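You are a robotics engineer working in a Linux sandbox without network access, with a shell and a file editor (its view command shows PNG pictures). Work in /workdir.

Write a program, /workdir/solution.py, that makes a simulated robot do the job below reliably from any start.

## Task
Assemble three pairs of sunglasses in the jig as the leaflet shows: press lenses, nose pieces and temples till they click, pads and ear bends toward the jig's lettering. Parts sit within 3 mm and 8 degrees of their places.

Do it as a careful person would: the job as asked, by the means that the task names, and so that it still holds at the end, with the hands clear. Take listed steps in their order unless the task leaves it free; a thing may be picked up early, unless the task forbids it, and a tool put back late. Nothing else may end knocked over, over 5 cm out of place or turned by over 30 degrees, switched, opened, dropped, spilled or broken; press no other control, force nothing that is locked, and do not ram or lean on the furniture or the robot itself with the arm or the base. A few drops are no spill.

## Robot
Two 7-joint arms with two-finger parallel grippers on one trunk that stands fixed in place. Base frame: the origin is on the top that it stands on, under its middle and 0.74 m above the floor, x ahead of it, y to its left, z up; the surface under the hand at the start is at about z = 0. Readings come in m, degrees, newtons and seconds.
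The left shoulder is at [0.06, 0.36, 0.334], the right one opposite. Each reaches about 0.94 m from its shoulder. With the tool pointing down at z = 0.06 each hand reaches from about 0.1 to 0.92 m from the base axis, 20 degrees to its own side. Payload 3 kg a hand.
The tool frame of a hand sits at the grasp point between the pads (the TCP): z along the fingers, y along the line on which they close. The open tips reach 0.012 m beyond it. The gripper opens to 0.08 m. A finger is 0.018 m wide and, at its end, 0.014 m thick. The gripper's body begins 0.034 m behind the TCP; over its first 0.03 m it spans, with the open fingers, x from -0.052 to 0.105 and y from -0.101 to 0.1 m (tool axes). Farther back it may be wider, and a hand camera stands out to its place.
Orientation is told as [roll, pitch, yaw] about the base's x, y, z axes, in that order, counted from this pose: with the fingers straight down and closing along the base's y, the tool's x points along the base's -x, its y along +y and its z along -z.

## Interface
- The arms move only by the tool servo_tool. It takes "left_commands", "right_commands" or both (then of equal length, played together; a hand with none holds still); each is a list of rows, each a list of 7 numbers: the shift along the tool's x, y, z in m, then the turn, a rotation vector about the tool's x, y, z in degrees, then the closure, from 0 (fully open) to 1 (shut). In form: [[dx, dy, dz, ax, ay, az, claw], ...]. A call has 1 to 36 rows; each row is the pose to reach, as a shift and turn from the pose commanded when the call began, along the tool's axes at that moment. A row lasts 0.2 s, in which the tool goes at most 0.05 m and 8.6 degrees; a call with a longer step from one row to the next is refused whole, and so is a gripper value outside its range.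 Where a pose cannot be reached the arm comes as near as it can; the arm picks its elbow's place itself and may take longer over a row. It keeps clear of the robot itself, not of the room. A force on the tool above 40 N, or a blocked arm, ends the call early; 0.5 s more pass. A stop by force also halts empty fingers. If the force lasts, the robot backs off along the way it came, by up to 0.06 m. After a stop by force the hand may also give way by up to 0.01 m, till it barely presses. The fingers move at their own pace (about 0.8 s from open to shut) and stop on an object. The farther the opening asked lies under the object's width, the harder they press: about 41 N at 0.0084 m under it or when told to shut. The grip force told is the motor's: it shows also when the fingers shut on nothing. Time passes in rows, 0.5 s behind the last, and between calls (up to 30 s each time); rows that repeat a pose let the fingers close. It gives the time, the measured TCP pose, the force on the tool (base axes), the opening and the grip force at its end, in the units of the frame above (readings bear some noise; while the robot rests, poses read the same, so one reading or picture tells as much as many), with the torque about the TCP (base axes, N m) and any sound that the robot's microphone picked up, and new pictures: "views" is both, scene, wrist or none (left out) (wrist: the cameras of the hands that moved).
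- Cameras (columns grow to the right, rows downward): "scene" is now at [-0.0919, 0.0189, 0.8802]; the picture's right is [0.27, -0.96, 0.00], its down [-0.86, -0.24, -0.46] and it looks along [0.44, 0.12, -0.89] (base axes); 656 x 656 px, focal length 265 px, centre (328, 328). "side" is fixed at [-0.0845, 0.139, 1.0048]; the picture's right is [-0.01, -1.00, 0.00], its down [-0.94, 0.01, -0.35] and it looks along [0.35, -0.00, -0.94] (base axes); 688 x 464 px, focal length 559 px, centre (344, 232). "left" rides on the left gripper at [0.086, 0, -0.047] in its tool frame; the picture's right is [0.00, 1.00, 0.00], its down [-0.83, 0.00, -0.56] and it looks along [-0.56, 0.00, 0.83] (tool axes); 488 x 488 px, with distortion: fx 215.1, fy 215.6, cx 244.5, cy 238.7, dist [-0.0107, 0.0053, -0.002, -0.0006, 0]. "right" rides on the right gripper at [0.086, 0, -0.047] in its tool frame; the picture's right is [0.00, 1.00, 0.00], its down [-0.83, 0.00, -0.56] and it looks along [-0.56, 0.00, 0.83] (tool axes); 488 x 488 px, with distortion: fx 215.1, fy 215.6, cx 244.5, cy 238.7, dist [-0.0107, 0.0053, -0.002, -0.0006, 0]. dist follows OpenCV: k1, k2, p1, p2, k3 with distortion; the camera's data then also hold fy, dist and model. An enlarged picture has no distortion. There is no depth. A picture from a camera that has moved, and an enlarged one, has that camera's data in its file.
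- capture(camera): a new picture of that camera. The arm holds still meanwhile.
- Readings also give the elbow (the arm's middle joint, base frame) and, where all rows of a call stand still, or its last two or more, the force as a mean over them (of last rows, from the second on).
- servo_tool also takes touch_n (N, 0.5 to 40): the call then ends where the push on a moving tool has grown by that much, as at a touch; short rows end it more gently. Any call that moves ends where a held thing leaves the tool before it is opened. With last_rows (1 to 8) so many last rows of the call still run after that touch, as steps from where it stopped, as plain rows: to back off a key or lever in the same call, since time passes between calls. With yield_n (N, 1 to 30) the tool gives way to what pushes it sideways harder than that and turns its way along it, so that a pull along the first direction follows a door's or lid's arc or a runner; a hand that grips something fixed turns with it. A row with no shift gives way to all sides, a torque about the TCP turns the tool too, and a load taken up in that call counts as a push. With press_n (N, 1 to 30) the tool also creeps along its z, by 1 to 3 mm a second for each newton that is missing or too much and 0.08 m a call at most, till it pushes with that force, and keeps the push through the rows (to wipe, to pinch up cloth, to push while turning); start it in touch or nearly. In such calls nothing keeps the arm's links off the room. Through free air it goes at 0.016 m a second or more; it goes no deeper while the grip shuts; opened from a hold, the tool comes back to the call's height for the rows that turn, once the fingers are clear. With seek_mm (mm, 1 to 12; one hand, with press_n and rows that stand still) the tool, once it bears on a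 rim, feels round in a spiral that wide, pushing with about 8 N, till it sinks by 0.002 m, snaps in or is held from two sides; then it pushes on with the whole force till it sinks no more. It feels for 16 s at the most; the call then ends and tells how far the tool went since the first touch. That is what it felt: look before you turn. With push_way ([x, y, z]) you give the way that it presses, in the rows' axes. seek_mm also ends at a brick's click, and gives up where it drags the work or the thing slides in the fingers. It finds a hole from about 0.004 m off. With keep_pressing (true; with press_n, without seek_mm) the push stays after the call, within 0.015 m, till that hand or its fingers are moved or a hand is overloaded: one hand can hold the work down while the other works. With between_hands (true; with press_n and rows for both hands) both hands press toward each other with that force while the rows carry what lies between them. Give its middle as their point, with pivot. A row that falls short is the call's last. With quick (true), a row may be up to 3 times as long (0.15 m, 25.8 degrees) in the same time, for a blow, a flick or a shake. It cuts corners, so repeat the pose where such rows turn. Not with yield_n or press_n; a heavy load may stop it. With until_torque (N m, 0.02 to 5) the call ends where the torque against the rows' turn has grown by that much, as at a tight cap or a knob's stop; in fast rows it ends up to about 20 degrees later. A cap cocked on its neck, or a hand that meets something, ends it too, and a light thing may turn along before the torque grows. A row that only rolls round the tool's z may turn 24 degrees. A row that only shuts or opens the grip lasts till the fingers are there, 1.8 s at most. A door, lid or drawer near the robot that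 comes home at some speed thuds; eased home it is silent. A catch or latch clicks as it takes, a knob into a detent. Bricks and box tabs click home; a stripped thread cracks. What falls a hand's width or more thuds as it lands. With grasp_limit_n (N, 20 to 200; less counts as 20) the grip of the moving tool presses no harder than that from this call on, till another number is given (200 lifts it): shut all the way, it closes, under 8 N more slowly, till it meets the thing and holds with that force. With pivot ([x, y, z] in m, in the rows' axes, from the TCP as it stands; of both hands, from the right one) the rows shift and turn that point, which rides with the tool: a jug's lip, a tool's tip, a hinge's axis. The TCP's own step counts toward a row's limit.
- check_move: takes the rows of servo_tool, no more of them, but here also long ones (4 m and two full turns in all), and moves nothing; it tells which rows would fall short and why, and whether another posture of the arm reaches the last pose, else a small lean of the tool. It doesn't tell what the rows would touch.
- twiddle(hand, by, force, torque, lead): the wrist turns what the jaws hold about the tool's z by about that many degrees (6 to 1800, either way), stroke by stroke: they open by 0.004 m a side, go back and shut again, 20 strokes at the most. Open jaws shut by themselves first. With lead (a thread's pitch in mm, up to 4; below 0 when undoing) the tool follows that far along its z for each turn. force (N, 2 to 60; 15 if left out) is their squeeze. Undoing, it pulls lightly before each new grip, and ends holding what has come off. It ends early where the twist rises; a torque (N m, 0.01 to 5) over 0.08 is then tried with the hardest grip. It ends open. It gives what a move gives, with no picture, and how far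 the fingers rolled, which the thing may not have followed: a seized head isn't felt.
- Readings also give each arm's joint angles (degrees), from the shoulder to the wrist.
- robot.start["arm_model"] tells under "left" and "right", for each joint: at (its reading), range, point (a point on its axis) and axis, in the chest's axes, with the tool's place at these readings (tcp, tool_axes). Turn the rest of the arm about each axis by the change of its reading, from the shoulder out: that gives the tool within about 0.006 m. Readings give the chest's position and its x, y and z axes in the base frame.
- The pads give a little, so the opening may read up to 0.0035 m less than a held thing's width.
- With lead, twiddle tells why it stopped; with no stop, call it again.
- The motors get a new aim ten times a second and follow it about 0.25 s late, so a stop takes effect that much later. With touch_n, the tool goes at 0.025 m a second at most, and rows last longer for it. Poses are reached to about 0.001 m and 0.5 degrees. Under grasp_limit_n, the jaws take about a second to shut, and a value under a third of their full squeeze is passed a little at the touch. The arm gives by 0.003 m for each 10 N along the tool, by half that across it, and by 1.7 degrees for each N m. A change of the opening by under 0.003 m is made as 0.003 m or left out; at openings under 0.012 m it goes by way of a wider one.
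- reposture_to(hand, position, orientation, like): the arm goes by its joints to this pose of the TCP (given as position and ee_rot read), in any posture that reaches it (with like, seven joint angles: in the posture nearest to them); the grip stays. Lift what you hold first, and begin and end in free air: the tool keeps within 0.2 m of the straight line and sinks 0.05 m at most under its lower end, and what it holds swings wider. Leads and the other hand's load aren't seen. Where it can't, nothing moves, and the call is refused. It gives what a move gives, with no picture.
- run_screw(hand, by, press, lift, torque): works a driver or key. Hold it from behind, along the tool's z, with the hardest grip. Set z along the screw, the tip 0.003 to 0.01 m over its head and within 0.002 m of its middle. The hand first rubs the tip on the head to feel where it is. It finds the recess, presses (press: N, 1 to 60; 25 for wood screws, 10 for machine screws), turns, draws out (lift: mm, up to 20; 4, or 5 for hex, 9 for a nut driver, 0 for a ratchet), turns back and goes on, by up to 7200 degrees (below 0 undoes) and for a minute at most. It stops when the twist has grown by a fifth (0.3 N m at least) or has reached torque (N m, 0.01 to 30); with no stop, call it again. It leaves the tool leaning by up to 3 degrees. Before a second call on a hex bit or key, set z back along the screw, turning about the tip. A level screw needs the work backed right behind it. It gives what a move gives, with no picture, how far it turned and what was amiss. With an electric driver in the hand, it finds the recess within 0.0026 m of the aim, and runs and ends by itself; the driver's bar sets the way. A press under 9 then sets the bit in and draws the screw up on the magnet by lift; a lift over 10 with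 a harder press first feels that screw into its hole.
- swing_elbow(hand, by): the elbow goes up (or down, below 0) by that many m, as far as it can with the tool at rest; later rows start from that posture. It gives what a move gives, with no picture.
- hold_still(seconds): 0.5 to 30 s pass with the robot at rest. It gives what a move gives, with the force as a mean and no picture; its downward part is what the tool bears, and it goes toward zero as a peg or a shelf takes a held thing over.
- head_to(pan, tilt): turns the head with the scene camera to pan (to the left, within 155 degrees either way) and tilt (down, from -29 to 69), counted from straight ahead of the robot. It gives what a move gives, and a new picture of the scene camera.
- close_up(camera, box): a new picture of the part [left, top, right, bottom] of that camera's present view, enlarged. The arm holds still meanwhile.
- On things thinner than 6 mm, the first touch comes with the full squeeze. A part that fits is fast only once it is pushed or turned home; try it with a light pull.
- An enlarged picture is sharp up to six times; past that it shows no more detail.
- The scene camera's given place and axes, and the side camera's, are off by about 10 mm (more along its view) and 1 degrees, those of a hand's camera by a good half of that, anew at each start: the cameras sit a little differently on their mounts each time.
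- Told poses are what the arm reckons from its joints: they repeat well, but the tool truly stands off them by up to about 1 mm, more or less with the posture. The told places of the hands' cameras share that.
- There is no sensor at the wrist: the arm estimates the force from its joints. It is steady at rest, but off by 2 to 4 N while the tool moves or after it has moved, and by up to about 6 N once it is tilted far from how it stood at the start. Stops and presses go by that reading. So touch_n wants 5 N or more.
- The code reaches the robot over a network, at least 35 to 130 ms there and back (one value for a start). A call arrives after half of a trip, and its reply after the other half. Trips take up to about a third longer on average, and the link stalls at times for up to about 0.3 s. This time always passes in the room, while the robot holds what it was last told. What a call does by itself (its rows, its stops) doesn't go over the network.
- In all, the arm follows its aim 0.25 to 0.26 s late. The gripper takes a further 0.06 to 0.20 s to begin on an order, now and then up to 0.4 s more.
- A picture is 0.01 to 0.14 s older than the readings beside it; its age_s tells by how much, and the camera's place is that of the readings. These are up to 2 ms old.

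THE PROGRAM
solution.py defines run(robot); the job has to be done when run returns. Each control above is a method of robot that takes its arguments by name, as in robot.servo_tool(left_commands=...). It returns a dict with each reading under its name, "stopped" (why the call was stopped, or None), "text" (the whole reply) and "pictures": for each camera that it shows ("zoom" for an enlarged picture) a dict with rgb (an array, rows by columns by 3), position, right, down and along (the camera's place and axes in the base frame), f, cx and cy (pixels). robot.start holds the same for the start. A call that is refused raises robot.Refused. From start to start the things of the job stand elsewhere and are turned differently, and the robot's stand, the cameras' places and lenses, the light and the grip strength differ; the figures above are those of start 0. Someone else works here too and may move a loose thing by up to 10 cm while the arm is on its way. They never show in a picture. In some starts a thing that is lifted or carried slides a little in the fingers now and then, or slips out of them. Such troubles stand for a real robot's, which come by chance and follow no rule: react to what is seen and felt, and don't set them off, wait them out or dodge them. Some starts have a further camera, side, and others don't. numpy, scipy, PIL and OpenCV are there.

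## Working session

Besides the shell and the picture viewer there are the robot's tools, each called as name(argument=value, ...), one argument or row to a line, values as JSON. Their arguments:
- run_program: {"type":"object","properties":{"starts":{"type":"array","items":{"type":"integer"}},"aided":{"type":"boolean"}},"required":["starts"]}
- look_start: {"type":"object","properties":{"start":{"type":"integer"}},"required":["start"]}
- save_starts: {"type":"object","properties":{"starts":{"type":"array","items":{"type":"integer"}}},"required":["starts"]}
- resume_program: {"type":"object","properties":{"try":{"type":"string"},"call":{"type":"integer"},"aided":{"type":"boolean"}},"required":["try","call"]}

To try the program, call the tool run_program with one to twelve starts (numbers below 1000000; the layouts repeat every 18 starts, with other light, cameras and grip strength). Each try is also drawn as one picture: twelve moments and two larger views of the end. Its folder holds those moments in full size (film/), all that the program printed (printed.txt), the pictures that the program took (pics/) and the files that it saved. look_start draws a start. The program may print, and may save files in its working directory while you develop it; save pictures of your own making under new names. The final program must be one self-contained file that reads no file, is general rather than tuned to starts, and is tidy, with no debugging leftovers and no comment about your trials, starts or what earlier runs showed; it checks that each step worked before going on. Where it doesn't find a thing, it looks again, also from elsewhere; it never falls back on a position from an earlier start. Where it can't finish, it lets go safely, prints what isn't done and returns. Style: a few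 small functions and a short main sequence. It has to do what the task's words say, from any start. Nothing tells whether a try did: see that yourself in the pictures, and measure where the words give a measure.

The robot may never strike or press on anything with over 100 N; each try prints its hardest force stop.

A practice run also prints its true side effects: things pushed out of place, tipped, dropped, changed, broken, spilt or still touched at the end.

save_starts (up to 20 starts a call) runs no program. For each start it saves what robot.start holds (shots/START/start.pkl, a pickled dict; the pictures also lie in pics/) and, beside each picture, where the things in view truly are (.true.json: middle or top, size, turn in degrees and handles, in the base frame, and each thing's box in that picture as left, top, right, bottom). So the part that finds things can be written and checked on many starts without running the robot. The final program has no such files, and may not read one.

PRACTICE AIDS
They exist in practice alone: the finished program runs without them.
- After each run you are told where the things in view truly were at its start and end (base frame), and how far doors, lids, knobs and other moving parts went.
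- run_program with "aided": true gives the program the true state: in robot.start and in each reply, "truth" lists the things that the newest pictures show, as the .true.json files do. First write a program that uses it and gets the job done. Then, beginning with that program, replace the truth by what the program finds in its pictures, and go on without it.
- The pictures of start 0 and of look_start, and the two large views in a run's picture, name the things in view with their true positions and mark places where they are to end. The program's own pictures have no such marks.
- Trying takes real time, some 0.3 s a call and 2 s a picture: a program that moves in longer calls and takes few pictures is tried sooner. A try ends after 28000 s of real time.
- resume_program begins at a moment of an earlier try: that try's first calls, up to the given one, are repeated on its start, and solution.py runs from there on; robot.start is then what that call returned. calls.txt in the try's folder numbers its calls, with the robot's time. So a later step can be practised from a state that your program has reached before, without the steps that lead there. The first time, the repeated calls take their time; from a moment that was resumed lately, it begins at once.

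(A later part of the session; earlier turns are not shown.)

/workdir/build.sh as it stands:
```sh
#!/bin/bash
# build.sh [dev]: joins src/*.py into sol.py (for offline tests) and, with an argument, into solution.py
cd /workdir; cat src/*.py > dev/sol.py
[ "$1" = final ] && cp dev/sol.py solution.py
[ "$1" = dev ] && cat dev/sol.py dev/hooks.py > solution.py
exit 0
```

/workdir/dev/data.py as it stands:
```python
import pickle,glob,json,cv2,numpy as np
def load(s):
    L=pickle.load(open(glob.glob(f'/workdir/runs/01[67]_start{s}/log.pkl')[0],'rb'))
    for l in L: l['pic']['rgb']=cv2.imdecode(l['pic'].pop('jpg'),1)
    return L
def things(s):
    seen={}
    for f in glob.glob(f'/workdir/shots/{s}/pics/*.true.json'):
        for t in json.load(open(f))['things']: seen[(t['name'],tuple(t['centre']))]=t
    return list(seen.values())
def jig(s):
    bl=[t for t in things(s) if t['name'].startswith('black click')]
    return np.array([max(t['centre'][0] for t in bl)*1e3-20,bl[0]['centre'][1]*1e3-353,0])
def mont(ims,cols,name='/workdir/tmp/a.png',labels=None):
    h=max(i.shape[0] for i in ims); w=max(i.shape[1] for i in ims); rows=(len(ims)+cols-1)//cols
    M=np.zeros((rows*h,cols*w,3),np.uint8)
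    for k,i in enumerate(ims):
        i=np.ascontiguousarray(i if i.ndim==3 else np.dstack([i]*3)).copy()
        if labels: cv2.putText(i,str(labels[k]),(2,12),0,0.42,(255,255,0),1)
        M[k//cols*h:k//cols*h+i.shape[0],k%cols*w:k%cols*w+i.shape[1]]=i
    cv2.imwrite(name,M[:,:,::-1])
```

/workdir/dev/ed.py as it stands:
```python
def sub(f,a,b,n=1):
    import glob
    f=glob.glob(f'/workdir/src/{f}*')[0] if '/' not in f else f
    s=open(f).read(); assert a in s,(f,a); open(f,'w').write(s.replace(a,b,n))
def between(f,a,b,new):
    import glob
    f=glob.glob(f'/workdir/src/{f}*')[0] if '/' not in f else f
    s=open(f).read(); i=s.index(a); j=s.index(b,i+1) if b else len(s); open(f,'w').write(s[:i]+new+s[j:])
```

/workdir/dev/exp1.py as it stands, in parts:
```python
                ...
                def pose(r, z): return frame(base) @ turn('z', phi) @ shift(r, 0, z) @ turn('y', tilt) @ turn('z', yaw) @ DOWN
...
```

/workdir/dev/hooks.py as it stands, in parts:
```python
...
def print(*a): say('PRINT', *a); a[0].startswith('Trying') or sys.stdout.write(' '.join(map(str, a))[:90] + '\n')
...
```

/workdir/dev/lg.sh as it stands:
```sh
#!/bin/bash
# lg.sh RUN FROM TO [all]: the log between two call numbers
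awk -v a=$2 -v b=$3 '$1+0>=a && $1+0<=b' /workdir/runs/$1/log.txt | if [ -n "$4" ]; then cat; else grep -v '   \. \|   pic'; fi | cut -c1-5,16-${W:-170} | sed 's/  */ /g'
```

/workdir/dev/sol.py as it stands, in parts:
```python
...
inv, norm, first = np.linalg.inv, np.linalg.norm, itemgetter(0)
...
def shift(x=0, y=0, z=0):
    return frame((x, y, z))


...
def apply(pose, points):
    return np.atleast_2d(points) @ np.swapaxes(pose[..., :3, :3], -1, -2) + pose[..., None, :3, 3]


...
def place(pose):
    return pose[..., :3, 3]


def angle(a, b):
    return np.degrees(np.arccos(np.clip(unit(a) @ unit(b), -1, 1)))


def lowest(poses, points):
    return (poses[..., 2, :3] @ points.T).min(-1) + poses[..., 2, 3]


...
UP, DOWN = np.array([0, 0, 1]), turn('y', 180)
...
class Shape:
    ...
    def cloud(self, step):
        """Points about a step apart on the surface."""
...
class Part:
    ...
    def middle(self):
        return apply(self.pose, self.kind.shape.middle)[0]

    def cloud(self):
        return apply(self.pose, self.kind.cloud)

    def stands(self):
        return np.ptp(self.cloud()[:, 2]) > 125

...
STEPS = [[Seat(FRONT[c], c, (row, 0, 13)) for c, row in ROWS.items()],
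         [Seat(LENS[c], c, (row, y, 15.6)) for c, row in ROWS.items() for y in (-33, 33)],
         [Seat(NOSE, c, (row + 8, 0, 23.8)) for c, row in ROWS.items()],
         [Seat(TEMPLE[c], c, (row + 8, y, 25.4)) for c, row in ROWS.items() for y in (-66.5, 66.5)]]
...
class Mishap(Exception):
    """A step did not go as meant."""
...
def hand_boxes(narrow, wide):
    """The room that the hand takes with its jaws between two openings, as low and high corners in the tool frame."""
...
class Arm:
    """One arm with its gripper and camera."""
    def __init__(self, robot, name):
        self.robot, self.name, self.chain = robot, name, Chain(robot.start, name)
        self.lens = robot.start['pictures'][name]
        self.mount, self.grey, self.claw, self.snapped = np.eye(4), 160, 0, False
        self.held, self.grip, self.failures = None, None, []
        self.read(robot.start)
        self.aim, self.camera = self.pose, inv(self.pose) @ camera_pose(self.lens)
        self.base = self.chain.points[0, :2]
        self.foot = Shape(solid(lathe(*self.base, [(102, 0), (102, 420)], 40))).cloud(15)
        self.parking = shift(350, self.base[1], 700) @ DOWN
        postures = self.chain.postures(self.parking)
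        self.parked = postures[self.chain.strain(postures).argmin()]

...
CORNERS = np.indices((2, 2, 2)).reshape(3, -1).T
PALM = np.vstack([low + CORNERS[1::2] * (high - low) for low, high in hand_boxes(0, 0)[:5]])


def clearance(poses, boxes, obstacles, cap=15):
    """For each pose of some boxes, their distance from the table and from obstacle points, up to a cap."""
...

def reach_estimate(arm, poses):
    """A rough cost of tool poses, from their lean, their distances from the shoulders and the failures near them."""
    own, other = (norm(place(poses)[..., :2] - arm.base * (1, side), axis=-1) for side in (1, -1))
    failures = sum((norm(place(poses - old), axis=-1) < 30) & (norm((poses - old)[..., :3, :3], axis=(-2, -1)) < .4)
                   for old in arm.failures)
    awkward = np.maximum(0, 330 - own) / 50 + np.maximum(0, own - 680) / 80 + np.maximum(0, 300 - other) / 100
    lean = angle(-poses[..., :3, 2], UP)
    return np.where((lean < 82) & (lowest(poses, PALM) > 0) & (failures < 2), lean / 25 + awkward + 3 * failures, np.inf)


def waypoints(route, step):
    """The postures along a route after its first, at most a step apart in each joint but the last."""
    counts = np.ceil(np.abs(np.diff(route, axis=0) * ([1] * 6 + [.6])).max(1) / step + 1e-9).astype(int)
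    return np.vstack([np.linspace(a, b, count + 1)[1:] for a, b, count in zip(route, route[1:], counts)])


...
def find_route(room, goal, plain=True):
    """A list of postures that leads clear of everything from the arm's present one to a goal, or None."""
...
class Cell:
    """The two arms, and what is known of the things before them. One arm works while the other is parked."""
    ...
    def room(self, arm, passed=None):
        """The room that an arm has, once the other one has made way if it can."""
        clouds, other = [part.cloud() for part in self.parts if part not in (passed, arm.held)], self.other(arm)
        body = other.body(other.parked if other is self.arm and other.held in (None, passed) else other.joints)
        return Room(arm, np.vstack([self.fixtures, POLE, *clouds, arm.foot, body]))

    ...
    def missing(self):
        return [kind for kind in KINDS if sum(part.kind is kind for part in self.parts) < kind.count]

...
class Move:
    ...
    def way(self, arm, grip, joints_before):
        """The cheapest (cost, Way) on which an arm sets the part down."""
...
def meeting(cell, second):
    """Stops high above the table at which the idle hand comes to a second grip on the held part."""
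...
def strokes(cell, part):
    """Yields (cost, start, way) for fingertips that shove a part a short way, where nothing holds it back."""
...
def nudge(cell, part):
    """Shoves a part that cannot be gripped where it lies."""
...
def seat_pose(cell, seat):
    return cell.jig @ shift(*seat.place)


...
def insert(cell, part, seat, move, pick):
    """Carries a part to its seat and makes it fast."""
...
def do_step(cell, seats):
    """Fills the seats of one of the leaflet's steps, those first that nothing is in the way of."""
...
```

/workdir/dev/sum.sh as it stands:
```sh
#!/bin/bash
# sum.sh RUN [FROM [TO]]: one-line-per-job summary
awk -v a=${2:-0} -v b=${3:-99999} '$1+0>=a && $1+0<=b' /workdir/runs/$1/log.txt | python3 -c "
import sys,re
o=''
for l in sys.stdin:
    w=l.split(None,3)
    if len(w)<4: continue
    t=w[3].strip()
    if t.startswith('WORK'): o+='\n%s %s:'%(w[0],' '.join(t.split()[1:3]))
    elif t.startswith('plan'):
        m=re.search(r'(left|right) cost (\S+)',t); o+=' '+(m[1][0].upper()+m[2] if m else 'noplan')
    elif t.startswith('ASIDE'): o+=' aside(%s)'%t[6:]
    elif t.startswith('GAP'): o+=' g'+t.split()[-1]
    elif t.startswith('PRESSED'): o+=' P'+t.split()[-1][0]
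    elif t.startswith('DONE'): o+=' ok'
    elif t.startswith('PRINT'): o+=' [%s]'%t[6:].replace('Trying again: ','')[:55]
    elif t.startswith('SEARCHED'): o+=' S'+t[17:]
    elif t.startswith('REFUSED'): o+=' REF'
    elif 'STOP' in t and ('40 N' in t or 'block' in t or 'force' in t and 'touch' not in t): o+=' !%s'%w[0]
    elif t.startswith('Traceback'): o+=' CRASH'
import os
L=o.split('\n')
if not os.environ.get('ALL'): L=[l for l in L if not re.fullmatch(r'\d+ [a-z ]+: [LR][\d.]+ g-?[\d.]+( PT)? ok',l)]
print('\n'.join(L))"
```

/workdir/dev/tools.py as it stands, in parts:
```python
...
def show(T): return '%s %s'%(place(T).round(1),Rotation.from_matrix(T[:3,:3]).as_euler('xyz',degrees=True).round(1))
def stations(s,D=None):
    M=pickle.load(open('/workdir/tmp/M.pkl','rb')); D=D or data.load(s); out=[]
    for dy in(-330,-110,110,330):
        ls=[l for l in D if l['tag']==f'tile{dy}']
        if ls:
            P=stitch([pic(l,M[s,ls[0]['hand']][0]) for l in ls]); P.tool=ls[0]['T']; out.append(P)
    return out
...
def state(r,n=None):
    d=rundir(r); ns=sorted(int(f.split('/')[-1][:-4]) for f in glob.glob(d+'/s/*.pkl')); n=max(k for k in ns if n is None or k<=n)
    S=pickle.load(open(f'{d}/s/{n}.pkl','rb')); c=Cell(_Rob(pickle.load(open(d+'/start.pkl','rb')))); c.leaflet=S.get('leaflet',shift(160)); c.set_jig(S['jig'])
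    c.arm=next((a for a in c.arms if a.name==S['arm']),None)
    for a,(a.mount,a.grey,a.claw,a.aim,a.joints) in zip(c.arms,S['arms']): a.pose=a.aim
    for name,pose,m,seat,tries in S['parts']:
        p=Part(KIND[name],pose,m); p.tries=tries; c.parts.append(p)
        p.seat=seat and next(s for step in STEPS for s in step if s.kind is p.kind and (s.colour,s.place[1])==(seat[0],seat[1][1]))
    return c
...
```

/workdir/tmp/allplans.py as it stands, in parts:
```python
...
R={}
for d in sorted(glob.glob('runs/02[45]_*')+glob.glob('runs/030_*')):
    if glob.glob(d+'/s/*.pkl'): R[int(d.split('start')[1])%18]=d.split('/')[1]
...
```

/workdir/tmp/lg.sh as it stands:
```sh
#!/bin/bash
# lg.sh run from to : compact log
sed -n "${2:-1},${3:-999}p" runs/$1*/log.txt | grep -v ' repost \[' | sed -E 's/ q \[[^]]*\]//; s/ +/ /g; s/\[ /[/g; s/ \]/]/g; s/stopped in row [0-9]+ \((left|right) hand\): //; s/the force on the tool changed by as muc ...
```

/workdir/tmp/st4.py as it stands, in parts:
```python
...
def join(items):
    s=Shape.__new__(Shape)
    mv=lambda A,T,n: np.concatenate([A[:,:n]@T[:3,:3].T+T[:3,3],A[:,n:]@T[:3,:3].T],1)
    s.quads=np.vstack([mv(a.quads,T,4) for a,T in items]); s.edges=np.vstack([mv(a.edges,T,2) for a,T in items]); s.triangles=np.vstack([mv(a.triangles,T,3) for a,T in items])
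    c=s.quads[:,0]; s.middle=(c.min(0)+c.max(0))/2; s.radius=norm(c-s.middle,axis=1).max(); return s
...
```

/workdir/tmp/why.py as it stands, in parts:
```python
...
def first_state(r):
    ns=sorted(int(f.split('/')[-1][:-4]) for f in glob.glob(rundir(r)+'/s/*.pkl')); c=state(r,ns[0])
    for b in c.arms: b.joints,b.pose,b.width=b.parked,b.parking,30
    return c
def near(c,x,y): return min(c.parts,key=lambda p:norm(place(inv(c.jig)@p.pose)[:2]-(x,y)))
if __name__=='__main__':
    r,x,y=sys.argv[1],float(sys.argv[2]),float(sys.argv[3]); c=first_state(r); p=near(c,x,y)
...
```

```bash
cd /workdir && cat > tmp/t3.py <<'EOF'
import sys,re; sys.path.insert(0,'/workdir/dev')
from tools import *
rows=pickle.load(open('tmp/near.pkl','rb'))
rows=[r for r in rows if r[1][2,3]<165 and r[4]!='030_start44']
T=np.array([r[1] for r in rows]); B=np.array([(60,r[2]) for r in rows]); F=np.array([bool(r[3]) and 'robot' in r[3] for r in rows])
res=[]
for L,z0,x0 in product(range(20,90,3),range(-140,-30,5),range(-20,21,5)):
    pts=apply(T,[(x0,y,z0) for y in np.linspace(-L,L,9)]); d=norm(pts[...,:2]-B[:,None],axis=2).min(1)
    res.append((d[F].max()-d.min(),L,z0,x0,d.min(),d[F].max(),d[F].std()))
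for r in sorted(res)[:8]: print(np.round(r,1))
_,L,z0,x0,*_=sorted(res)[0]
pts=apply(T,[(x0,y,z0) for y in np.linspace(-L,L,9)]); d=norm(pts[...,:2]-B[:,None],axis=2).min(1)
for k in np.argsort(d)[:70]: print('%.1f'%d[k],F[k],rows[k][0],rows[k][4],rows[k][5],show(T[k]@DOWN))
EOF
python tmp/t3.py | cut -c1-170
```

```text
[ 16.4  62.  -70.    0.  141.4 157.8   5.8]
[ 16.6  62.  -65.    0.  139.8 156.4   5.8]
[ 16.9  53.  -70.    5.  145.4 162.3   5.5]
[ 17.1  53.  -65.    5.  144.4 161.5   5.6]
[ 17.9  65.  -65.    0.  138.5 156.4   6.4]
[ 18.1  50.  -70.    5.  146.6 164.7   5.1]
[ 18.3  59.  -75.    0.  143.8 162.1   5.4]
[ 18.3  59.  -70.    0.  141.8 160.1   5.3]
141.4 False False 024_start19 592 [264.6 365.2 159. ] [-1. -7. 90.]
141.5 True False 030_start41 501 [ 238.7 -340.1  107.2] [  -1.  -14. -112.]
141.5 True False 030_start41 500 [ 238.7 -340.1  107.1] [  -1.  -14. -112.]
141.9 False False 030_start47 607 [ 166.6 -290.7  151.4] [   0.  -24. -120.]
141.9 False False 030_start38 863 [157.2 194.6  31.8] [ 0. -0.  0.]
142.0 True False 030_start41 639 [ 238.5 -340.4  108. ] [   0.  -15. -113.]
142.1 False False 024_start22 670 [263.8 363.9 158.7] [ 0. -7. 91.]
142.1 False False 030_start38 861 [158.  195.1  54. ] [ 0. -0.  0.]
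142.1 False False 030_start38 864 [157.5 194.6  14.7] [ 0. -0.  0.]
142.2 True False 030_start41 640 [ 238.6 -340.3  108.2] [   0.  -15. -113.]
142.2 True False 030_start47 608 [ 167.  -290.5   92.6] [   0.  -24. -120.]
142.2 False False 030_start47 605 [ 165.7 -289.8  151.4] [   0.  -24. -120.]
142.2 False False 030_start47 604 [ 165.7 -289.8  151.5] [   0.  -24. -120.]
142.3 False False 030_start47 610 [ 167.1 -290.5   92.6] [   0.  -24. -120.]
142.3 True False 030_start47 609 [ 167.1 -290.5   92.6] [   0.  -24. -120.]
142.3 False False 030_start47 611 [ 167.1 -290.5   92.6] [   0.  -24. -120.]
142.3 True True 030_start37 222 [237.4 436.6 125.5] [-8. 10. 85.]
142.3 False False 030_start38 862 [158.  194.8  54. ] [ 0. -0.  0.]
142.4 False False 024_start22 674 [264.4 365.7 136.8] [ 0. -7. 90.]
142.4 False False 024_start22 673 [264.4 365.6 158.3] [ 0. -7. 90.]
142.6 False False 030_start47 612 [ 166.8 -290.   150.6] [   0.  -24. -120.]
142.6 False False 030_start43 783 [264.7 365.1 137.7] [-0. -7. 89.]
142.8 False False 030_start43 784 [264.9 365.6 119.5] [-0. -7. 89.]
142.8 False False 030_start43 785 [264.9 364.6 119.7] [-0. -7. 89.]
142.8 True False 030_start41 457 [ 238.3 -340.6  107.8] [  -1.  -15. -113.]
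142.9 True False 030_start41 458 [ 238.4 -340.7  108. ] [  -1.  -15. -113.]
142.9 False False 030_start43 780 [264.8 364.1 160. ] [ 0. -7. 90.]
142.9 False False 030_start43 779 [264.9 365.  160.2] [ 0. -7. 90.]
143.0 False False 024_start22 677 [265.  365.1 158.4] [ 0. -7. 90.]
143.1 True False 030_start41 540 [ 238.4 -340.2  106.6] [  -1.  -15. -113.]
143.1 False False 025_start25 818 [265.  364.3 118.8] [ 0. -7. 90.]
143.1 True False 030_start41 541 [ 238.4 -340.1  106.7] [  -1.  -15. -113.]
143.2 False False 025_start25 817 [265.1 364.7 136.3] [ 0. -7. 90.]
143.2 False False 025_start25 816 [265.1 364.5 158.8] [ 0. -7. 90.]
143.2 False False 025_start25 819 [265.1 364.3 118.9] [ 0. -7. 90.]
143.2 False False 024_start22 671 [264.9 363.9 158.4] [ 0. -7. 91.]
143.2 False False 024_start22 676 [265.2 365.3 118.7] [ 0. -7. 90.]
143.3 False False 030_start43 782 [265.4 365.7 159.6] [-0. -7. 89.]
143.3 False False 030_start43 786 [265.4 365.  160.1] [-0. -7. 89.]
143.3 False False 024_start22 675 [265.3 365.3 118.7] [ 0. -7. 90.]
143.4 False False 025_start25 820 [265.3 364.2 159. ] [ 0. -7. 90.]
143.4 False True 030_start37 193 [235.4 441.7  21.9] [-9. 10. 85.]
143.4 False False 025_start25 814 [265.3 363.8 158.5] [ 0. -7. 90.]
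143.4 False False 025_start25 813 [265.3 363.8 158.5] [ 0. -7. 90.]
143.4 False True 030_start37 192 [235.4 441.8  22. ] [-9. 10. 85.]
143.5 False True 030_start37 194 [235.2 442.1  63.8] [-9. 10. 85.]
143.7 False True 030_start37 231 [235.5 441.9  63.8] [-8.  9. 85.]
143.7 False True 030_start37 220 [236.5 442.  157.2] [-8.  8. 85.]
143.8 True True 030_start37 196 [234.9 442.9  82.1] [-9. 10. 85.]
143.9 False True 030_start37 189 [235.5 442.3  63.6] [-9. 10. 85.]
143.9 False True 030_start37 238 [236.4 441.2  72.6] [-7.  8. 85.]
144.0 False True 030_start37 178 [236.5 441.5  63.3] [-9. 10. 85.]
144.1 False True 030_start37 179 [236.9 441.1  42.1] [-9. 10. 85.]
144.1 True True 030_start37 240 [237.  440.8  93. ] [-7.  8. 85.]
144.2 False True 030_start37 190 [236.  442.3  40.2] [-9. 10. 85.]
144.3 False True 030_start37 236 [236.4 441.7  23.7] [-7.  8. 85.]
144.3 False True 030_start37 237 [236.4 441.7  52.9] [-7.  8. 85.]
144.3 False True 030_start37 235 [236.5 441.7  23.8] [-7.  8. 85.]
144.4 False True 030_start37 233 [236.8 441.5  63.6] [-8.  9. 85.]
144.5 False True 030_start37 182 [236.8 441.8  63.6] [-9. 10. 85.]
144.6 False True 030_start37 234 [237.1 441.4  42.3] [-7.  8. 85.]
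144.6 False True 030_start37 180 [237.3 441.5  23.7] [-9. 10. 85.]
144.6 False True 030_start37 191 [236.  442.9  22.1] [-9. 10. 85.]
144.6 False True 030_start37 186 [236.5 442.4  63.6] [-9. 10. 85.]
144.7 False True 030_start37 181 [237.3 441.6  23.6] [-9. 10. 85.]
144.7 False False 024_start19 595 [265.3 366.7 136.6] [ 1. -7. 91.]
144.7 False False 024_start19 597 [265.3 366.6 119.4] [ 1. -7. 91.]
144.7 False False 024_start19 596 [265.3 366.6 119.3] [ 1. -7. 91.]
144.8 False True 030_start41 570 [ 240.3 -339.8   92.3] [ 0. 16. 67.]
144.8 False False 024_start19 598 [265.4 366.1 158.8] [ 1. -7. 91.]
```

```bash
cd /workdir && cat > tmp/t3.py <<'EOF'
import sys,re; sys.path.insert(0,'/workdir/dev')
from tools import *
rows=pickle.load(open('tmp/near.pkl','rb'))
rows=[r for r in rows if r[1][2,3]<200]
T=np.array([r[1] for r in rows]); B=np.array([(60,r[2]) for r in rows]); F=np.array([bool(r[3]) for r in rows])
d=norm(apply(T,[(0,0,z) for z in (-70,-130,-200,-300)])[...,:2]-B[:,None],axis=2)
e=norm(apply(T,[(0,y,-70) for y in (-62,62)])[...,:2]-B[:,None],axis=2).min(1)
seen=set()
for k in np.argsort(d[:,1:3].min(1))[:400]:
    key=(rows[k][4],F[k],tuple((place(T[k])[:2]/8).round()))
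    if key in seen or d[k,1:3].min()>178: continue
    seen.add(key); print(d[k].round(),'%.0f'%e[k],F[k],'own' if rows[k][0] else 'oth',rows[k][4],rows[k][5],show(T[k]@DOWN))
EOF
python tmp/t3.py | cut -c1-170; cat tmp/ap2.txt | sed -n '/^14/,$p'
```

```text
[155. 155. 155. 155.] 167 False oth 030_start41 401 [ 209.5 -319.3   55. ] [   0.    0. -165.]
[157. 158. 159. 161.] 156 False oth 025_start25 205 [192.8 278.3 160.3] [  0.  -1. 161.]
[159. 160. 161. 162.] 160 True oth 030_start43 253 [193.  276.  101.4] [  0.  -1. 158.]
[159. 160. 161. 162.] 160 False oth 030_start43 251 [193.  276.  101.4] [  0.  -1. 158.]
[160. 160. 161. 162.] 158 False oth 025_start25 355 [192.1 271.6 100.1] [  2.  -1. 160.]
[160. 160. 161. 162.] 158 True oth 025_start25 353 [192.3 271.7  54.3] [  2.  -1. 160.]
[159. 160. 162. 164.] 154 True oth 025_start25 185 [187.5 267.1  76.9] [  3.  -2. 161.]
[159. 160. 162. 163.] 160 True oth 025_start25 348 [194.2 276.3 101.6] [  0.  -1. 159.]
[238. 202. 163. 113.] 222 False oth 030_start44 378 [ 315.6 -475.7  163.9] [ -2.  40. 135.]
[238. 203. 163. 113.] 222 False oth 030_start44 376 [ 315.9 -476.    68.7] [ -2.  40. 135.]
[238. 203. 163. 113.] 222 True oth 030_start44 374 [ 315.9 -476.    68.7] [ -2.  40. 135.]
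[238. 203. 163. 113.] 222 True oth 030_start44 373 [ 316.  -476.    68.6] [ -2.  40. 135.]
[238. 203. 163. 113.] 222 False oth 030_start44 377 [ 316.1 -475.7  143.9] [ -2.  40. 135.]
[239. 203. 163. 113.] 222 False oth 030_start44 829 [ 316.2 -476.   163.5] [ -2.  40. 135.]
[159. 163. 168. 175.] 152 True oth 025_start25 213 [187.2 271.8 103.4] [ -3.  -3. 163.]
[159. 163. 168. 175.] 152 False oth 025_start25 214 [187.  271.5 123.2] [ -3.  -3. 163.]
[239. 203. 163. 114.] 222 True oth 030_start44 827 [ 316.5 -475.7   69.2] [ -2.  40. 135.]
[239. 204. 165. 117.] 221 True oth 030_start44 396 [ 315.7 -475.7   65.8] [ -1.  40. 135.]
[160. 166. 172. 182.] 147 False oth 025_start25 211 [182.9 267.3 140. ] [ -6.  -3. 165.]
[162. 168. 176. 186.] 170 False oth 030_start41 532 [ 215.2 -353.8  134.6] [   4.   -6. -173.]
[199. 184. 169. 151.] 150 False own 030_start37 171 [267.9 421.1 199.4] [-19.   4.  80.]
[164. 170. 177. 187.] 171 False oth 030_start41 628 [ 216.8 -356.4  134.7] [   4.   -6. -173.]
[171. 171. 171. 171.] 152 False oth 025_start33 210 [220.5 300.8  53.4] [   0.    0. -172.]
[174. 173. 172. 170.] 151 False oth 025_start25 424 [220.5 290.8  52.5] [   0.    1. -172.]
[171. 172. 173. 175.] 172 False oth 025_start12 231 [186.1 246.5 160.2] [  0.  -1. 147.]
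[170. 172. 175. 178.] 179 False oth 030_start43 313 [199.6 267.4  93.5] [  1.  -2. 145.]
[170. 172. 175. 178.] 179 False oth 030_start43 315 [200.1 268.1  18.6] [  1.  -2. 145.]
[154. 173. 195. 227.] 150 False oth 030_start47 682 [ 171.1 -288.6  156.1] [   0.  -19. -165.]
[154. 173. 195. 227.] 150 True oth 030_start47 680 [ 171.3 -288.8   95.1] [   0.  -19. -165.]
[201. 188. 174. 156.] 153 False own 030_start37 152 [254.7 454.6 195.7] [ 16.  -2. -92.]
[193. 184. 175. 163.] 145 False own 030_start41 557 [ 261.8 -333.   177.2] [-12.   3.  68.]
[205. 191. 177. 161.] 159 False own 030_start37 408 [270.9 427.9 199.3] [-19.   4.  78.]
[206. 192. 177. 158.] 160 False own 030_start37 389 [260.6 455.8 197.1] [ 17.  -1. -96.]
[204. 191. 178. 162.] 154 False own 030_start37 219 [267.4 433.9 195.4] [-18.   6.  85.]
14 025_start14 total 211s worst 0.6
     cream front@[301.  78.  25.] hindered by nose piece 0.4s
     red front@[200. 217.  11.] gripcost 3.5 0.6s
     blue lens@[ 367. -219.   19.] hindered by nose piece 0.3s
     nose piece@[307.  31.  11.] NOPLAN aside=None(10.2s) NONUDGE(117.8s) 0.6s
     red temple@[266. 373.  78.] NOPLAN aside=None(1.4s) nudge ok(74.3s) 0.6s
15 025_start33 total 9s worst 1.0
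     cream front@[221. 301.   7.] hindered by black front 0.7s
     black front@[277. 152.  18.] gripcost 2.8 0.5s
     blue lens@[370. -34.  19.] gripcost 3.2 1.0s
16 030_start52 total 17s worst 1.8
     cream front@[476.  64.  18.] hindered by black front gripcost 3.5 0.7s
     red front@[430. 213.  24.] hindered by black front gripcost 4.0 1.8s
     black front@[332. -44.  22.] gripcost 4.0 0.7s
     blue lens@[ 375. -253.   23.] NOPLAN aside=None(0.4s) nudge ok(1.7s) 0.0s
     nose piece@[ 281. -145.    7.] NOPLAN aside=left(2.9s) 0.0s
     nose piece@[ 570. -283.    4.] NOPLAN aside=right(4.4s) 0.3s
```

```bash
cd /workdir && pkill -f allplans; python - <<'EOF'
import sys; sys.path.insert(0,'dev')
from ed import *
sub('50',"[(102, 0), (102, 420)], 40","[(90, 0), (90, 420)], 40")
between('60','def reach_estimate','def waypoints','''def reach_estimate(arm, poses):
    """A rough cost of tool poses, from their lean, their distances from the shoulders and the failures near them."""
    bases, core = arm.base * [(1, 1), (1, -1)], apply(poses, HAND_CORE)
    own, other = (norm(place(poses)[..., :2] - base, axis=-1) for base in bases)
    clear = np.all([(norm(core[..., :2] - base, axis=-1) > BERTHS) | (core[..., 2] > 450) for base in bases], (0, -1))
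    failures = sum((norm(place(poses - old), axis=-1) < 30) & (norm((poses - old)[..., :3, :3], axis=(-2, -1)) < .4)
                   for old in arm.failures)
    awkward = np.maximum(0, 330 - own) / 50 + np.maximum(0, own - 680) / 80 + np.maximum(0, 300 - other) / 100
    lean = angle(-poses[..., :3, 2], UP)
    usable = clear & (lean < 82) & (lowest(poses, PALM) > 0) & (failures < 2)
    return np.where(usable, lean / 25 + awkward + 3 * failures, np.inf)


''')
sub('60',"for low, high in hand_boxes(0, 0)[:5]])\n","""for low, high in hand_boxes(0, 0)[:5]])
HAND_CORE = (0, -62, -70), (0, 62, -70), (0, 0, -70), (0, 0, -200)
BERTHS = 141.5, 141.5, 158, 165     # how far those points of the hand have to keep from the axes of the arms' feet
""")
EOF
cat > tmp/dry.py <<'EOF'
import sys; sys.path.insert(0,'/workdir/dev'); sys.path.insert(0,'/workdir/tmp')
from tools import *
from why import first_state
R={}
for d in sorted(glob.glob('runs/02[45]_*')+glob.glob('runs/030_*')):
    if glob.glob(d+'/s/*.pkl'): R[int(d.split('start')[1])%18]=d.split('/')[1]
out=[]
def go(c,stop):
    if c.arm and stop.arm is not c.arm: c.arm.joints,c.arm.pose,c.arm.aim=c.arm.parked,c.arm.parking,c.arm.parking
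    c.arm=stop.arm
    if not find_route(c.room(stop.arm),stop.joints): out.append('NOROUTE'); stop.arm.failures.append(stop.pose); raise Mishap('no way')
    a=stop.arm; a.joints,a.pose,a.aim=stop.joints,stop.hover,stop.hover
    if a.held: a.held.pose=a.pose@inv(a.grip.pose)
Cell.go=go; Cell.park=lambda c,a:None; Cell.search=lambda *a:None
def jaws(a,w,**k): a.width=w
Arm.jaws=jaws; Arm.rise=lambda *a:None
def lower(a,g): a.pose=a.aim=g; return 0
Arm.lower=lower
def glide(a,g,*b,**k): a.pose=a.aim=g; out.append('NUDGE')
Arm.glide=glide; Arm.press=lambda a:True
sol.measure=lambda *a:None
def take(c,p,k):
    c.go(k.stop); a=c.arm; a.held,a.grip,a.width=p,k.grip,k.grip.width; p.pose=a.pose@inv(k.grip.pose)
    out.append('%s%s%.1f'%(a.name[0].upper(),'r' if k.grip.rough else '',k.grip.cost))
sol.take=take
def set_on(c,way,gap):
    c.go(way.stop); c.arm.held.pose=way.goal; c.arm.snapped=True
    if gap==8: 
        p=c.arm.held; out.append('aside:%s->%s'%(p.kind.name,p.middle().round().astype(int)[:2]))
        p.pose=min(p.kind.rests,key=lambda r:angle(r[2,:3],p.pose[2,:3])) if False else p.pose
    return way.stop
sol.set_on=set_on
def let_go(a,stop): a.held=None
sol.let_go=let_go
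def hand_over(c,second):
    g,t=meeting(c,second); p=c.arm.held; c.go(g); c.arm.held=None; c.arm.joints=c.arm.parked; c.arm=t.arm; a=t.arm
    a.held,a.grip,a.width,a.joints,a.pose=p,second,second.width,t.joints,t.pose; out.append('RELAY')
sol.hand_over=hand_over
def make_fast(c,p,seat): p.pose,p.seat=seat_pose(c,seat),seat
sol.make_fast=make_fast
_w=sol.work_on
def work_on(c,seat):
    t=time.time(); out.append('| '+seat.kind.name.replace(' ','_'))
    try: _w(c,seat)
    finally:
        if time.time()-t>8: out.append('(%.0fs)'%(time.time()-t))
sol.work_on=work_on
sol.print=lambda s: out.append('['+s[14:60]+']')
def dry(c,steps=STEPS):
    out.clear(); T0=time.time()
    for p in c.parts: p.may_have_tumbled=False
    try:
        for seats in steps: do_step(c,[s for s in seats if s.kind not in c.missing()])
    except Mishap as m: out.append('STOPPED '+str(m))
    import re
    return '%.0fs '%(time.time()-T0)+re.sub(r'\| \w+ [LR][012]\.\d (?=\||$)','',' '.join(out)+' ')
if __name__=='__main__':
    for L in map(int,sys.argv[1:]):
        c=first_state(R[L]); print(L,R[L],dry(c),flush=True)
EOF
./build.sh; export OMP_NUM_THREADS=1; (timeout 550 python tmp/dry.py 0 1 2 3 4 5 6 7 8 > tmp/ap1.txt 2>&1 &); timeout 550 python tmp/dry.py 9 10 11 12 13 14 15 16 17 > tmp/ap2.txt 2>&1; sleep 20; cat tmp/ap1.txt tmp/ap2.txt
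```

```text
0 030_start36 17s | nose_piece Lr3.6 aside:nose piece->[200 -40] | nose_piece Lr3.6 aside:nose piece->[200 -40] 
1 030_start37 291s | cream_front NUDGE (11s) | cream_front L3.5 NOROUTE (18s) [no way.] aside:cream front->[601 400] | green_lens R2.0 aside:green lens->[200  41] | nose_piece NUDGE (9s) | nose_piece NUDGE (23s) | nose_piece NUDGE (22s) | nose_piece NUDGE (13s) | nose_piece NUDGE (14s) | nose_piece NUDGE (13s) | nose_piece NUDGE (14s) | nose_piece NUDGE (13s) | nose_piece NUDGE (12s) | nose_piece NUDGE (13s) | nose_piece NUDGE (14s) | nose_piece NUDGE (14s) | nose_piece NUDGE (14s) | nose_piece NUDGE (13s) | nose_piece NUDGE (14s) | nose_piece NUDGE (14s) | nose_piece NUDGE (15s) STOPPED gave up on a nose piece 
2 030_start38 16s | cream_front Lr3.3 aside:nose piece->[199 -61] | black_front Lr4.4 aside:nose piece->[198  59] 
3 030_start39 9s 
9 030_start45 23s | cream_front L0.0 aside:nose piece->[550 300] | green_lens NUDGE | nose_piece Lr4.0 aside:nose piece->[550 300] 
```

```bash
cd /workdir; pgrep -af "dry.py|allplans"; cat tmp/ap1.txt tmp/ap2.txt; grep -n "BERTHS" src/*.py
```

```text
0 030_start36 17s | nose_piece Lr3.6 aside:nose piece->[200 -40] | nose_piece Lr3.6 aside:nose piece->[200 -40] 
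1 030_start37 291s | cream_front NUDGE (11s) | cream_front L3.5 NOROUTE (18s) [no way.] aside:cream front->[601 400] | green_lens R2.0 aside:green lens->[200  41] | nose_piece NUDGE (9s) | nose_piece NUDGE (23s) | nose_piece NUDGE (22s) | nose_piece NUDGE (13s) | nose_piece NUDGE (14s) | nose_piece NUDGE (13s) | nose_piece NUDGE (14s) | nose_piece NUDGE (13s) | nose_piece NUDGE (12s) | nose_piece NUDGE (13s) | nose_piece NUDGE (14s) | nose_piece NUDGE (14s) | nose_piece NUDGE (14s) | nose_piece NUDGE (13s) | nose_piece NUDGE (14s) | nose_piece NUDGE (14s) | nose_piece NUDGE (15s) STOPPED gave up on a nose piece 
2 030_start38 16s | cream_front Lr3.3 aside:nose piece->[199 -61] | black_front Lr4.4 aside:nose piece->[198  59] 
3 030_start39 9s 
9 030_start45 23s | cream_front L0.0 aside:nose piece->[550 300] | green_lens NUDGE | nose_piece Lr4.0 aside:nose piece->[550 300] 
src/60_plan.py:7:BERTHS = 141.5, 141.5, 158, 165     # how far those points of the hand have to keep from the axes of the arms' feet
src/60_plan.py:105:    clear = np.all([(norm(core[..., :2] - base, axis=-1) > BERTHS) | (core[..., 2] > 450) for base in bases], (0, -1))
```

```bash
cd /workdir && python - <<'EOF'
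import sys; sys.path.insert(0,'dev')
from ed import *
sub('/workdir/tmp/dry.py',"    for p in c.parts: p.may_have_tumbled=False\n","""    for p in c.parts:
        p.may_have_tumbled=False
        if not p.stands() and not p.seat: gap=c.heights(p.cloud()).min(); p.pose=shift(z=-max(gap,-15)*(gap<2.5))@p.pose
""")
sub('/workdir/tmp/dry.py',"    t=time.time(); out.append('| '","    if out.count('NUDGE')+sum(o[0]=='[' for o in out)>5: raise KeyboardInterrupt\n    t=time.time(); out.append('| '")
sub('/workdir/tmp/dry.py',"except Mishap as m: out","except (Mishap,KeyboardInterrupt) as m: out")
EOF
cat > tmp/t4.py <<'EOF'
import sys; sys.path.insert(0,'/workdir/dev'); sys.path.insert(0,'/workdir/tmp')
from dry import *
import cProfile,pstats
c=first_state(R[11]); p=min(c.parts,key=lambda p:norm(p.middle()[:2]-(165,-286))); print(show(p.pose))
pr=cProfile.Profile(); pr.enable()
import signal
def h(*a): raise KeyboardInterrupt
signal.signal(signal.SIGALRM,h); signal.alarm(60)
try: nudge(c,p); print(out,p.middle())
except (Mishap,KeyboardInterrupt) as m: print(m)
pr.disable(); pstats.Stats(pr).sort_stats('cumtime').print_stats(12)
print(len(list(strokes(c,p))),len(c.room(c.arms[0]).points))
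EOF
OMP_NUM_THREADS=1 python tmp/t4.py | cut -c1-150; ALL=1 dev/sum.sh 030_start47 | cut -c1-200 | sed -n 8,22p
```

```text
[ 160.2 -286.     5.4] [ -0.1  -0.3 176.9]
a nose piece cannot be moved from where it lies
         5733662 function calls (5733654 primitive calls) in 6.299 seconds

   Ordered by: cumulative time
   List reduced from 235 to 12 due to restriction <12>

   ncalls  tottime  percall  cumtime  percall filename:lineno(function)
        1    0.016    0.016    6.298    6.298 /workdir/dev/sol.py:1603(nudge)
    24336    0.349    0.000    5.475    0.000 /workdir/dev/sol.py:1563(fingertips)
    24194    0.607    0.000    2.326    0.000 /workdir/dev/sol.py:992(reach_estimate)
    24192    0.448    0.000    1.624    0.000 /workdir/dev/sol.py:43(twist)
    24194    0.106    0.000    0.605    0.000 /workdir/dev/sol.py:66(angle)
    26064    0.263    0.000    0.574    0.000 /workdir/dev/sol.py:35(turn)
   306374    0.518    0.000    0.518    0.000 {method 'reduce' of 'numpy.ufunc' objects}
        1    0.000    0.000    0.512    0.512 /workdir/dev/sol.py:981(cheapest)
       32    0.000    0.000    0.511    0.016 /workdir/dev/sol.py:1607(price)
       32    0.311    0.010    0.482    0.015 /workdir/dev/sol.py:901(clearance)


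144 71942
316 blue lens: noplan aside(blue lens) noplan aside(NUDGE)
328 blue lens: [a blue lens is no longer where it was.] S[]
341 blue lens: noplan aside(blue lens) L4.1 g4.4
365 brown lens: L0.0 g3.3 !396 PT ok
397 brown lens: R0.0 g3.2 PT ok
435 green lens: L0.0 g3.7 PT ok
473 green lens: L0.0 g4.2 !494 !505 PT ok
506 blue lens: L3.0 g4.0 PT ok
555 nose piece: L0.5 REF g2.2 PT ok
593 nose piece: REF REF noplan aside(nose piece) L4.0 REF [the fingers missed a nose piece.]
613 nose piece: noplan aside(nose piece) L4.3 REF [the fingers missed a nose piece.]
633 nose piece: L0.0 g1.3 PT ok
666 nose piece: L2.0 REF [the fingers missed a nose piece.]
683 nose piece: REF REF noplan aside(nose piece) L4.5 g-1.3
711 nose piece: L0.0 g1.5 PT ok
```

```bash
cd /workdir && dev/lg.sh 030_start47 666 712 all | cut -c1-200 | grep -v "pic" | head -70; ls shots/11/pics
```

```text
 666 . servo l [373. -30.1 83.6] [ 0 0 -17] F [1 0 1] w0.0 
 666 PRESSED nose piece True
 666 DONE nose piece [ 8. 0. 23.8][0. 0. 0.]
 666 WORK nose piece black (80, 0, 23.8)
 667 . repos l [ 356.3 -165. 92.4] [-1 7 -7] F [ 1 -1 2] w0.0 q[ 58 31 2 112 8 41 46] 
 668 . repos l [ 282.3 -287.3 107.7] [ 0 17 0] F [1 2 0] w0.0 q[66 43 2 88 16 57 58] 
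 670 . repos l [ 261.8 -252.7 91.3] [-3 29 19] F [0 0 1] w0.0 q[ 64 37 2 104 40 46 56] 
 671 . repos l [ 266.2 -186.4 69.8] [ 0 34 45] F [2 1 0] w0.0 q[ 64 30 2 120 65 35 53] 
 672 sight nose piece [151, 152] 0.36 0.35 0.35 0.35 0.35 0.35 0.35 0.35 0.35 0.35 0.35 0.34 0.34 0.34 0.20 0.19 0.18 0.18 0.18 0.17 0.15 0.12 0.11 0.11 0.09
 673 . repos l [ 231.9 -229.9 98.6] [-28 15 -30] F [ 2 -1 0] w0.0 q[ 68 31 1 114 52 40 0] 
 674 . repos l [ 198.7 -262.7 127.9] [-23 -13 -94] F [1 1 0] w0.0 q[ 71 31 2 108 38 44 -52] 
 675 REFUSED reposture_to it found no way there; nothing moved {'position': array([ 0.2, -0.3, 0.2]), 'like': array([ 74.9, 30.9, 1.9, 102.4, 24.7
 676 . servo l [ 170.8 -287.6 156.7] [ 0 -19 -165] F [ 2 -1 1] w0.0 
 677 . servo l [ 170.8 -287.6 156.6] [ 0 -19 -165] F [ 2 -1 1] w26.0 
 678 fit nose piece [153] [-202.4 -257.5 6.8][ 0.2 0.7 177.6] d [-1.1 1.4 -0.4 0.2 0. 0.3] sup 0.59
 679 . servo l [ 171.4 -288.7 156.6] [ 0 -19 -165] F [ 1 -2 1] w26.0 
 680 . servo l {'touch_n': 8} [ 171.3 -288.8 95.1] [ 0 -19 -165] F [ 0 -1 1] w26.0 left hand out of reach, approached as far as the arm can: row 17 (
 681 . servo l {'touch_n': 6} [ 171.4 -288.8 95.2] [ 0 -19 -165] F [ 0 -1 1] w26.0 left hand out of reach, approached as far as the arm can: row 2 (r
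 682 . servo l [ 171.1 -288.6 156.1] [ 0 -19 -165] F [1 0 2] w26.0 
 682 PRINT Trying again: the fingers missed a nose piece.
 683 . servo l [ 171.8 -288.1 175.6] [ 0 -19 -165] F [0 0 1] w26.0 
 683 WORK nose piece black (80, 0, 23.8)
 684 . repos l [ 340. -270.8 271.2] [ 3 21 160] F [0 1 0] w26.0 q[ 52 22 18 104 -30 43 -112] 
 685 . repos l [ 167. -169.2 107.8] [ 0 17 90] F [0 0 0] w26.0 q[ 54 20 21 140 -18 6 -180] 
 687 REFUSED reposture_to it found no way there; nothing moved {'position': array([ 0.2, -0.3, 0.1]), 'like': array([ 72.8, 39.4, 1.3, 96.6, 17.9
 688 . repos l [ 267.5 -189.9 210.3] [ 3 8 120] F [-1 3 1] w26.0 q[ 48 13 21 125 -6 35 -167] 
 689 . repos l [ 300.3 -176.2 347.3] [ 8 -2 144] F [ 2 1 -1] w26.0 q[ 44 6 21 110 7 62 -155] 
 690 REFUSED reposture_to it found no way there; nothing moved {'position': array([ 0.2, -0.3, 0.1]), 'like': array([ 72.8, 39.4, 1.3, 96.6, 17.9
 691 . servo l [ 210.9 -284.9 96.3] [ 0 -15 180] F [0 0 2] w26.0 
 692 sight nose piece [154, 155] 0.40 0.39 0.39 0.39 0.38 0.28 0.27 0.27 0.26 0.25 0.25 0.25 0.24 0.23 0.23 0.20 0.19 0.19 0.19 0.13 0.12 0.11 0.10 0.09 0.07
 692 plan nose piece None
 692 ASIDE nose piece
 693 . repos l [ 349. -213.9 188.1] [ -16 -16 -140] F [0 0 2] w26.0 q[ 48 34 13 92 12 69 -89] 
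 694 . repos l [ 267.8 -258.6 121.2] [-34 13 -80] F [0 1 2] w26.0 q[ 57 45 8 83 25 74 -23] 
 695 . repos l [ 175.6 -288. 54.6] [ 0 46 -10] F [ 1 -1 2] w26.0 q[68 56 2 76 38 79 42] 
 696 . servo l [ 175.7 -288. 54.6] [ 0 46 -10] F [ 1 -1 2] w29.0 
 697 fit nose piece [156] [-203.5 -256.8 4.9][ -0. -0.1 177.6] d [-0.7 -0.5 0.1 0.2 0.3 0.7] sup 0.58
 698 . servo l [ 176.6 -287.3 54.7] [ 0 46 -10] F [ 0 -1 1] w29.0 
 699 . servo l {'touch_n': 8} [ 176.3 -287.6 33.1] [ 0 46 -10] F [ 0 -2 2] w29.0 
 700 . servo l {'touch_n': 6} [ 176.1 -287.8 15.8] [ 0 46 -10] F [0 0 4] w29.2 
 701 . servo l {'grasp_limit_n': 22} [ 176.4 -287.3 15.7] [ 0 46 -9] F [-1 0 5] w19.8 
 702 . servo l [ 176.3 -287.2 54.9] [ 0 46 -9] F [ 2 -2 0] w19.6 
 703 . repos l [496.8 33.3 310.3] [ 10 34 -34] F [-1 -1 1] w19.3 q[ 44 24 -5 88 -6 104 2] 
 704 . repos l [199.5 -60. 60.5] [ 0 46 -97] F [-2 0 0] w19.3 q[ 76 34 1 114 -15 76 -10] 
 705 fit JIG [157] [ 1.2 -0.4 0.8][-0. 0. 0.1] d [ 1.2 -0.4 0.8 -0. 0. 0.1] sup 0.47
 706 . servo l [201.1 -61.4 60.8] [ 0 46 -97] F [-1 0 0] w19.3 
 707 . servo l {'touch_n': 8} [201.4 -61.1 33.7] [ 0 46 -97] F [ 0 -2 0] w19.3 
 708 . servo l {'touch_n': 6} [201.4 -61.5 16.2] [ 0 46 -97] F [-1 0 0] w19.3 
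 708 GAP nose piece -1.3
 709 . servo l [201.4 -61.5 16.2] [ 0 46 -97] F [-1 0 1] w21.6 
 710 . servo l [201.4 -61.5 16.1] [ 0 46 -97] F [-1 0 1] w27.6 
 711 . servo l [201.6 -61.3 60.9] [ 0 46 -97] F [-1 0 1] w27.6 
 711 WORK nose piece black (80, 0, 23.8)
 712 . repos l [192.9 -75.7 83.3] [ -2 23 -95] F [-1 0 1] w27.6 q[ 70 21 5 130 -10 52 -12] 
000_left.json
000_left.png
000_left.true.json
000_right.json
000_right.png
000_right.true.json
000_scene.json
000_scene.png
000_scene.true.json
000_side.json
000_side.png
000_side.true.json
```

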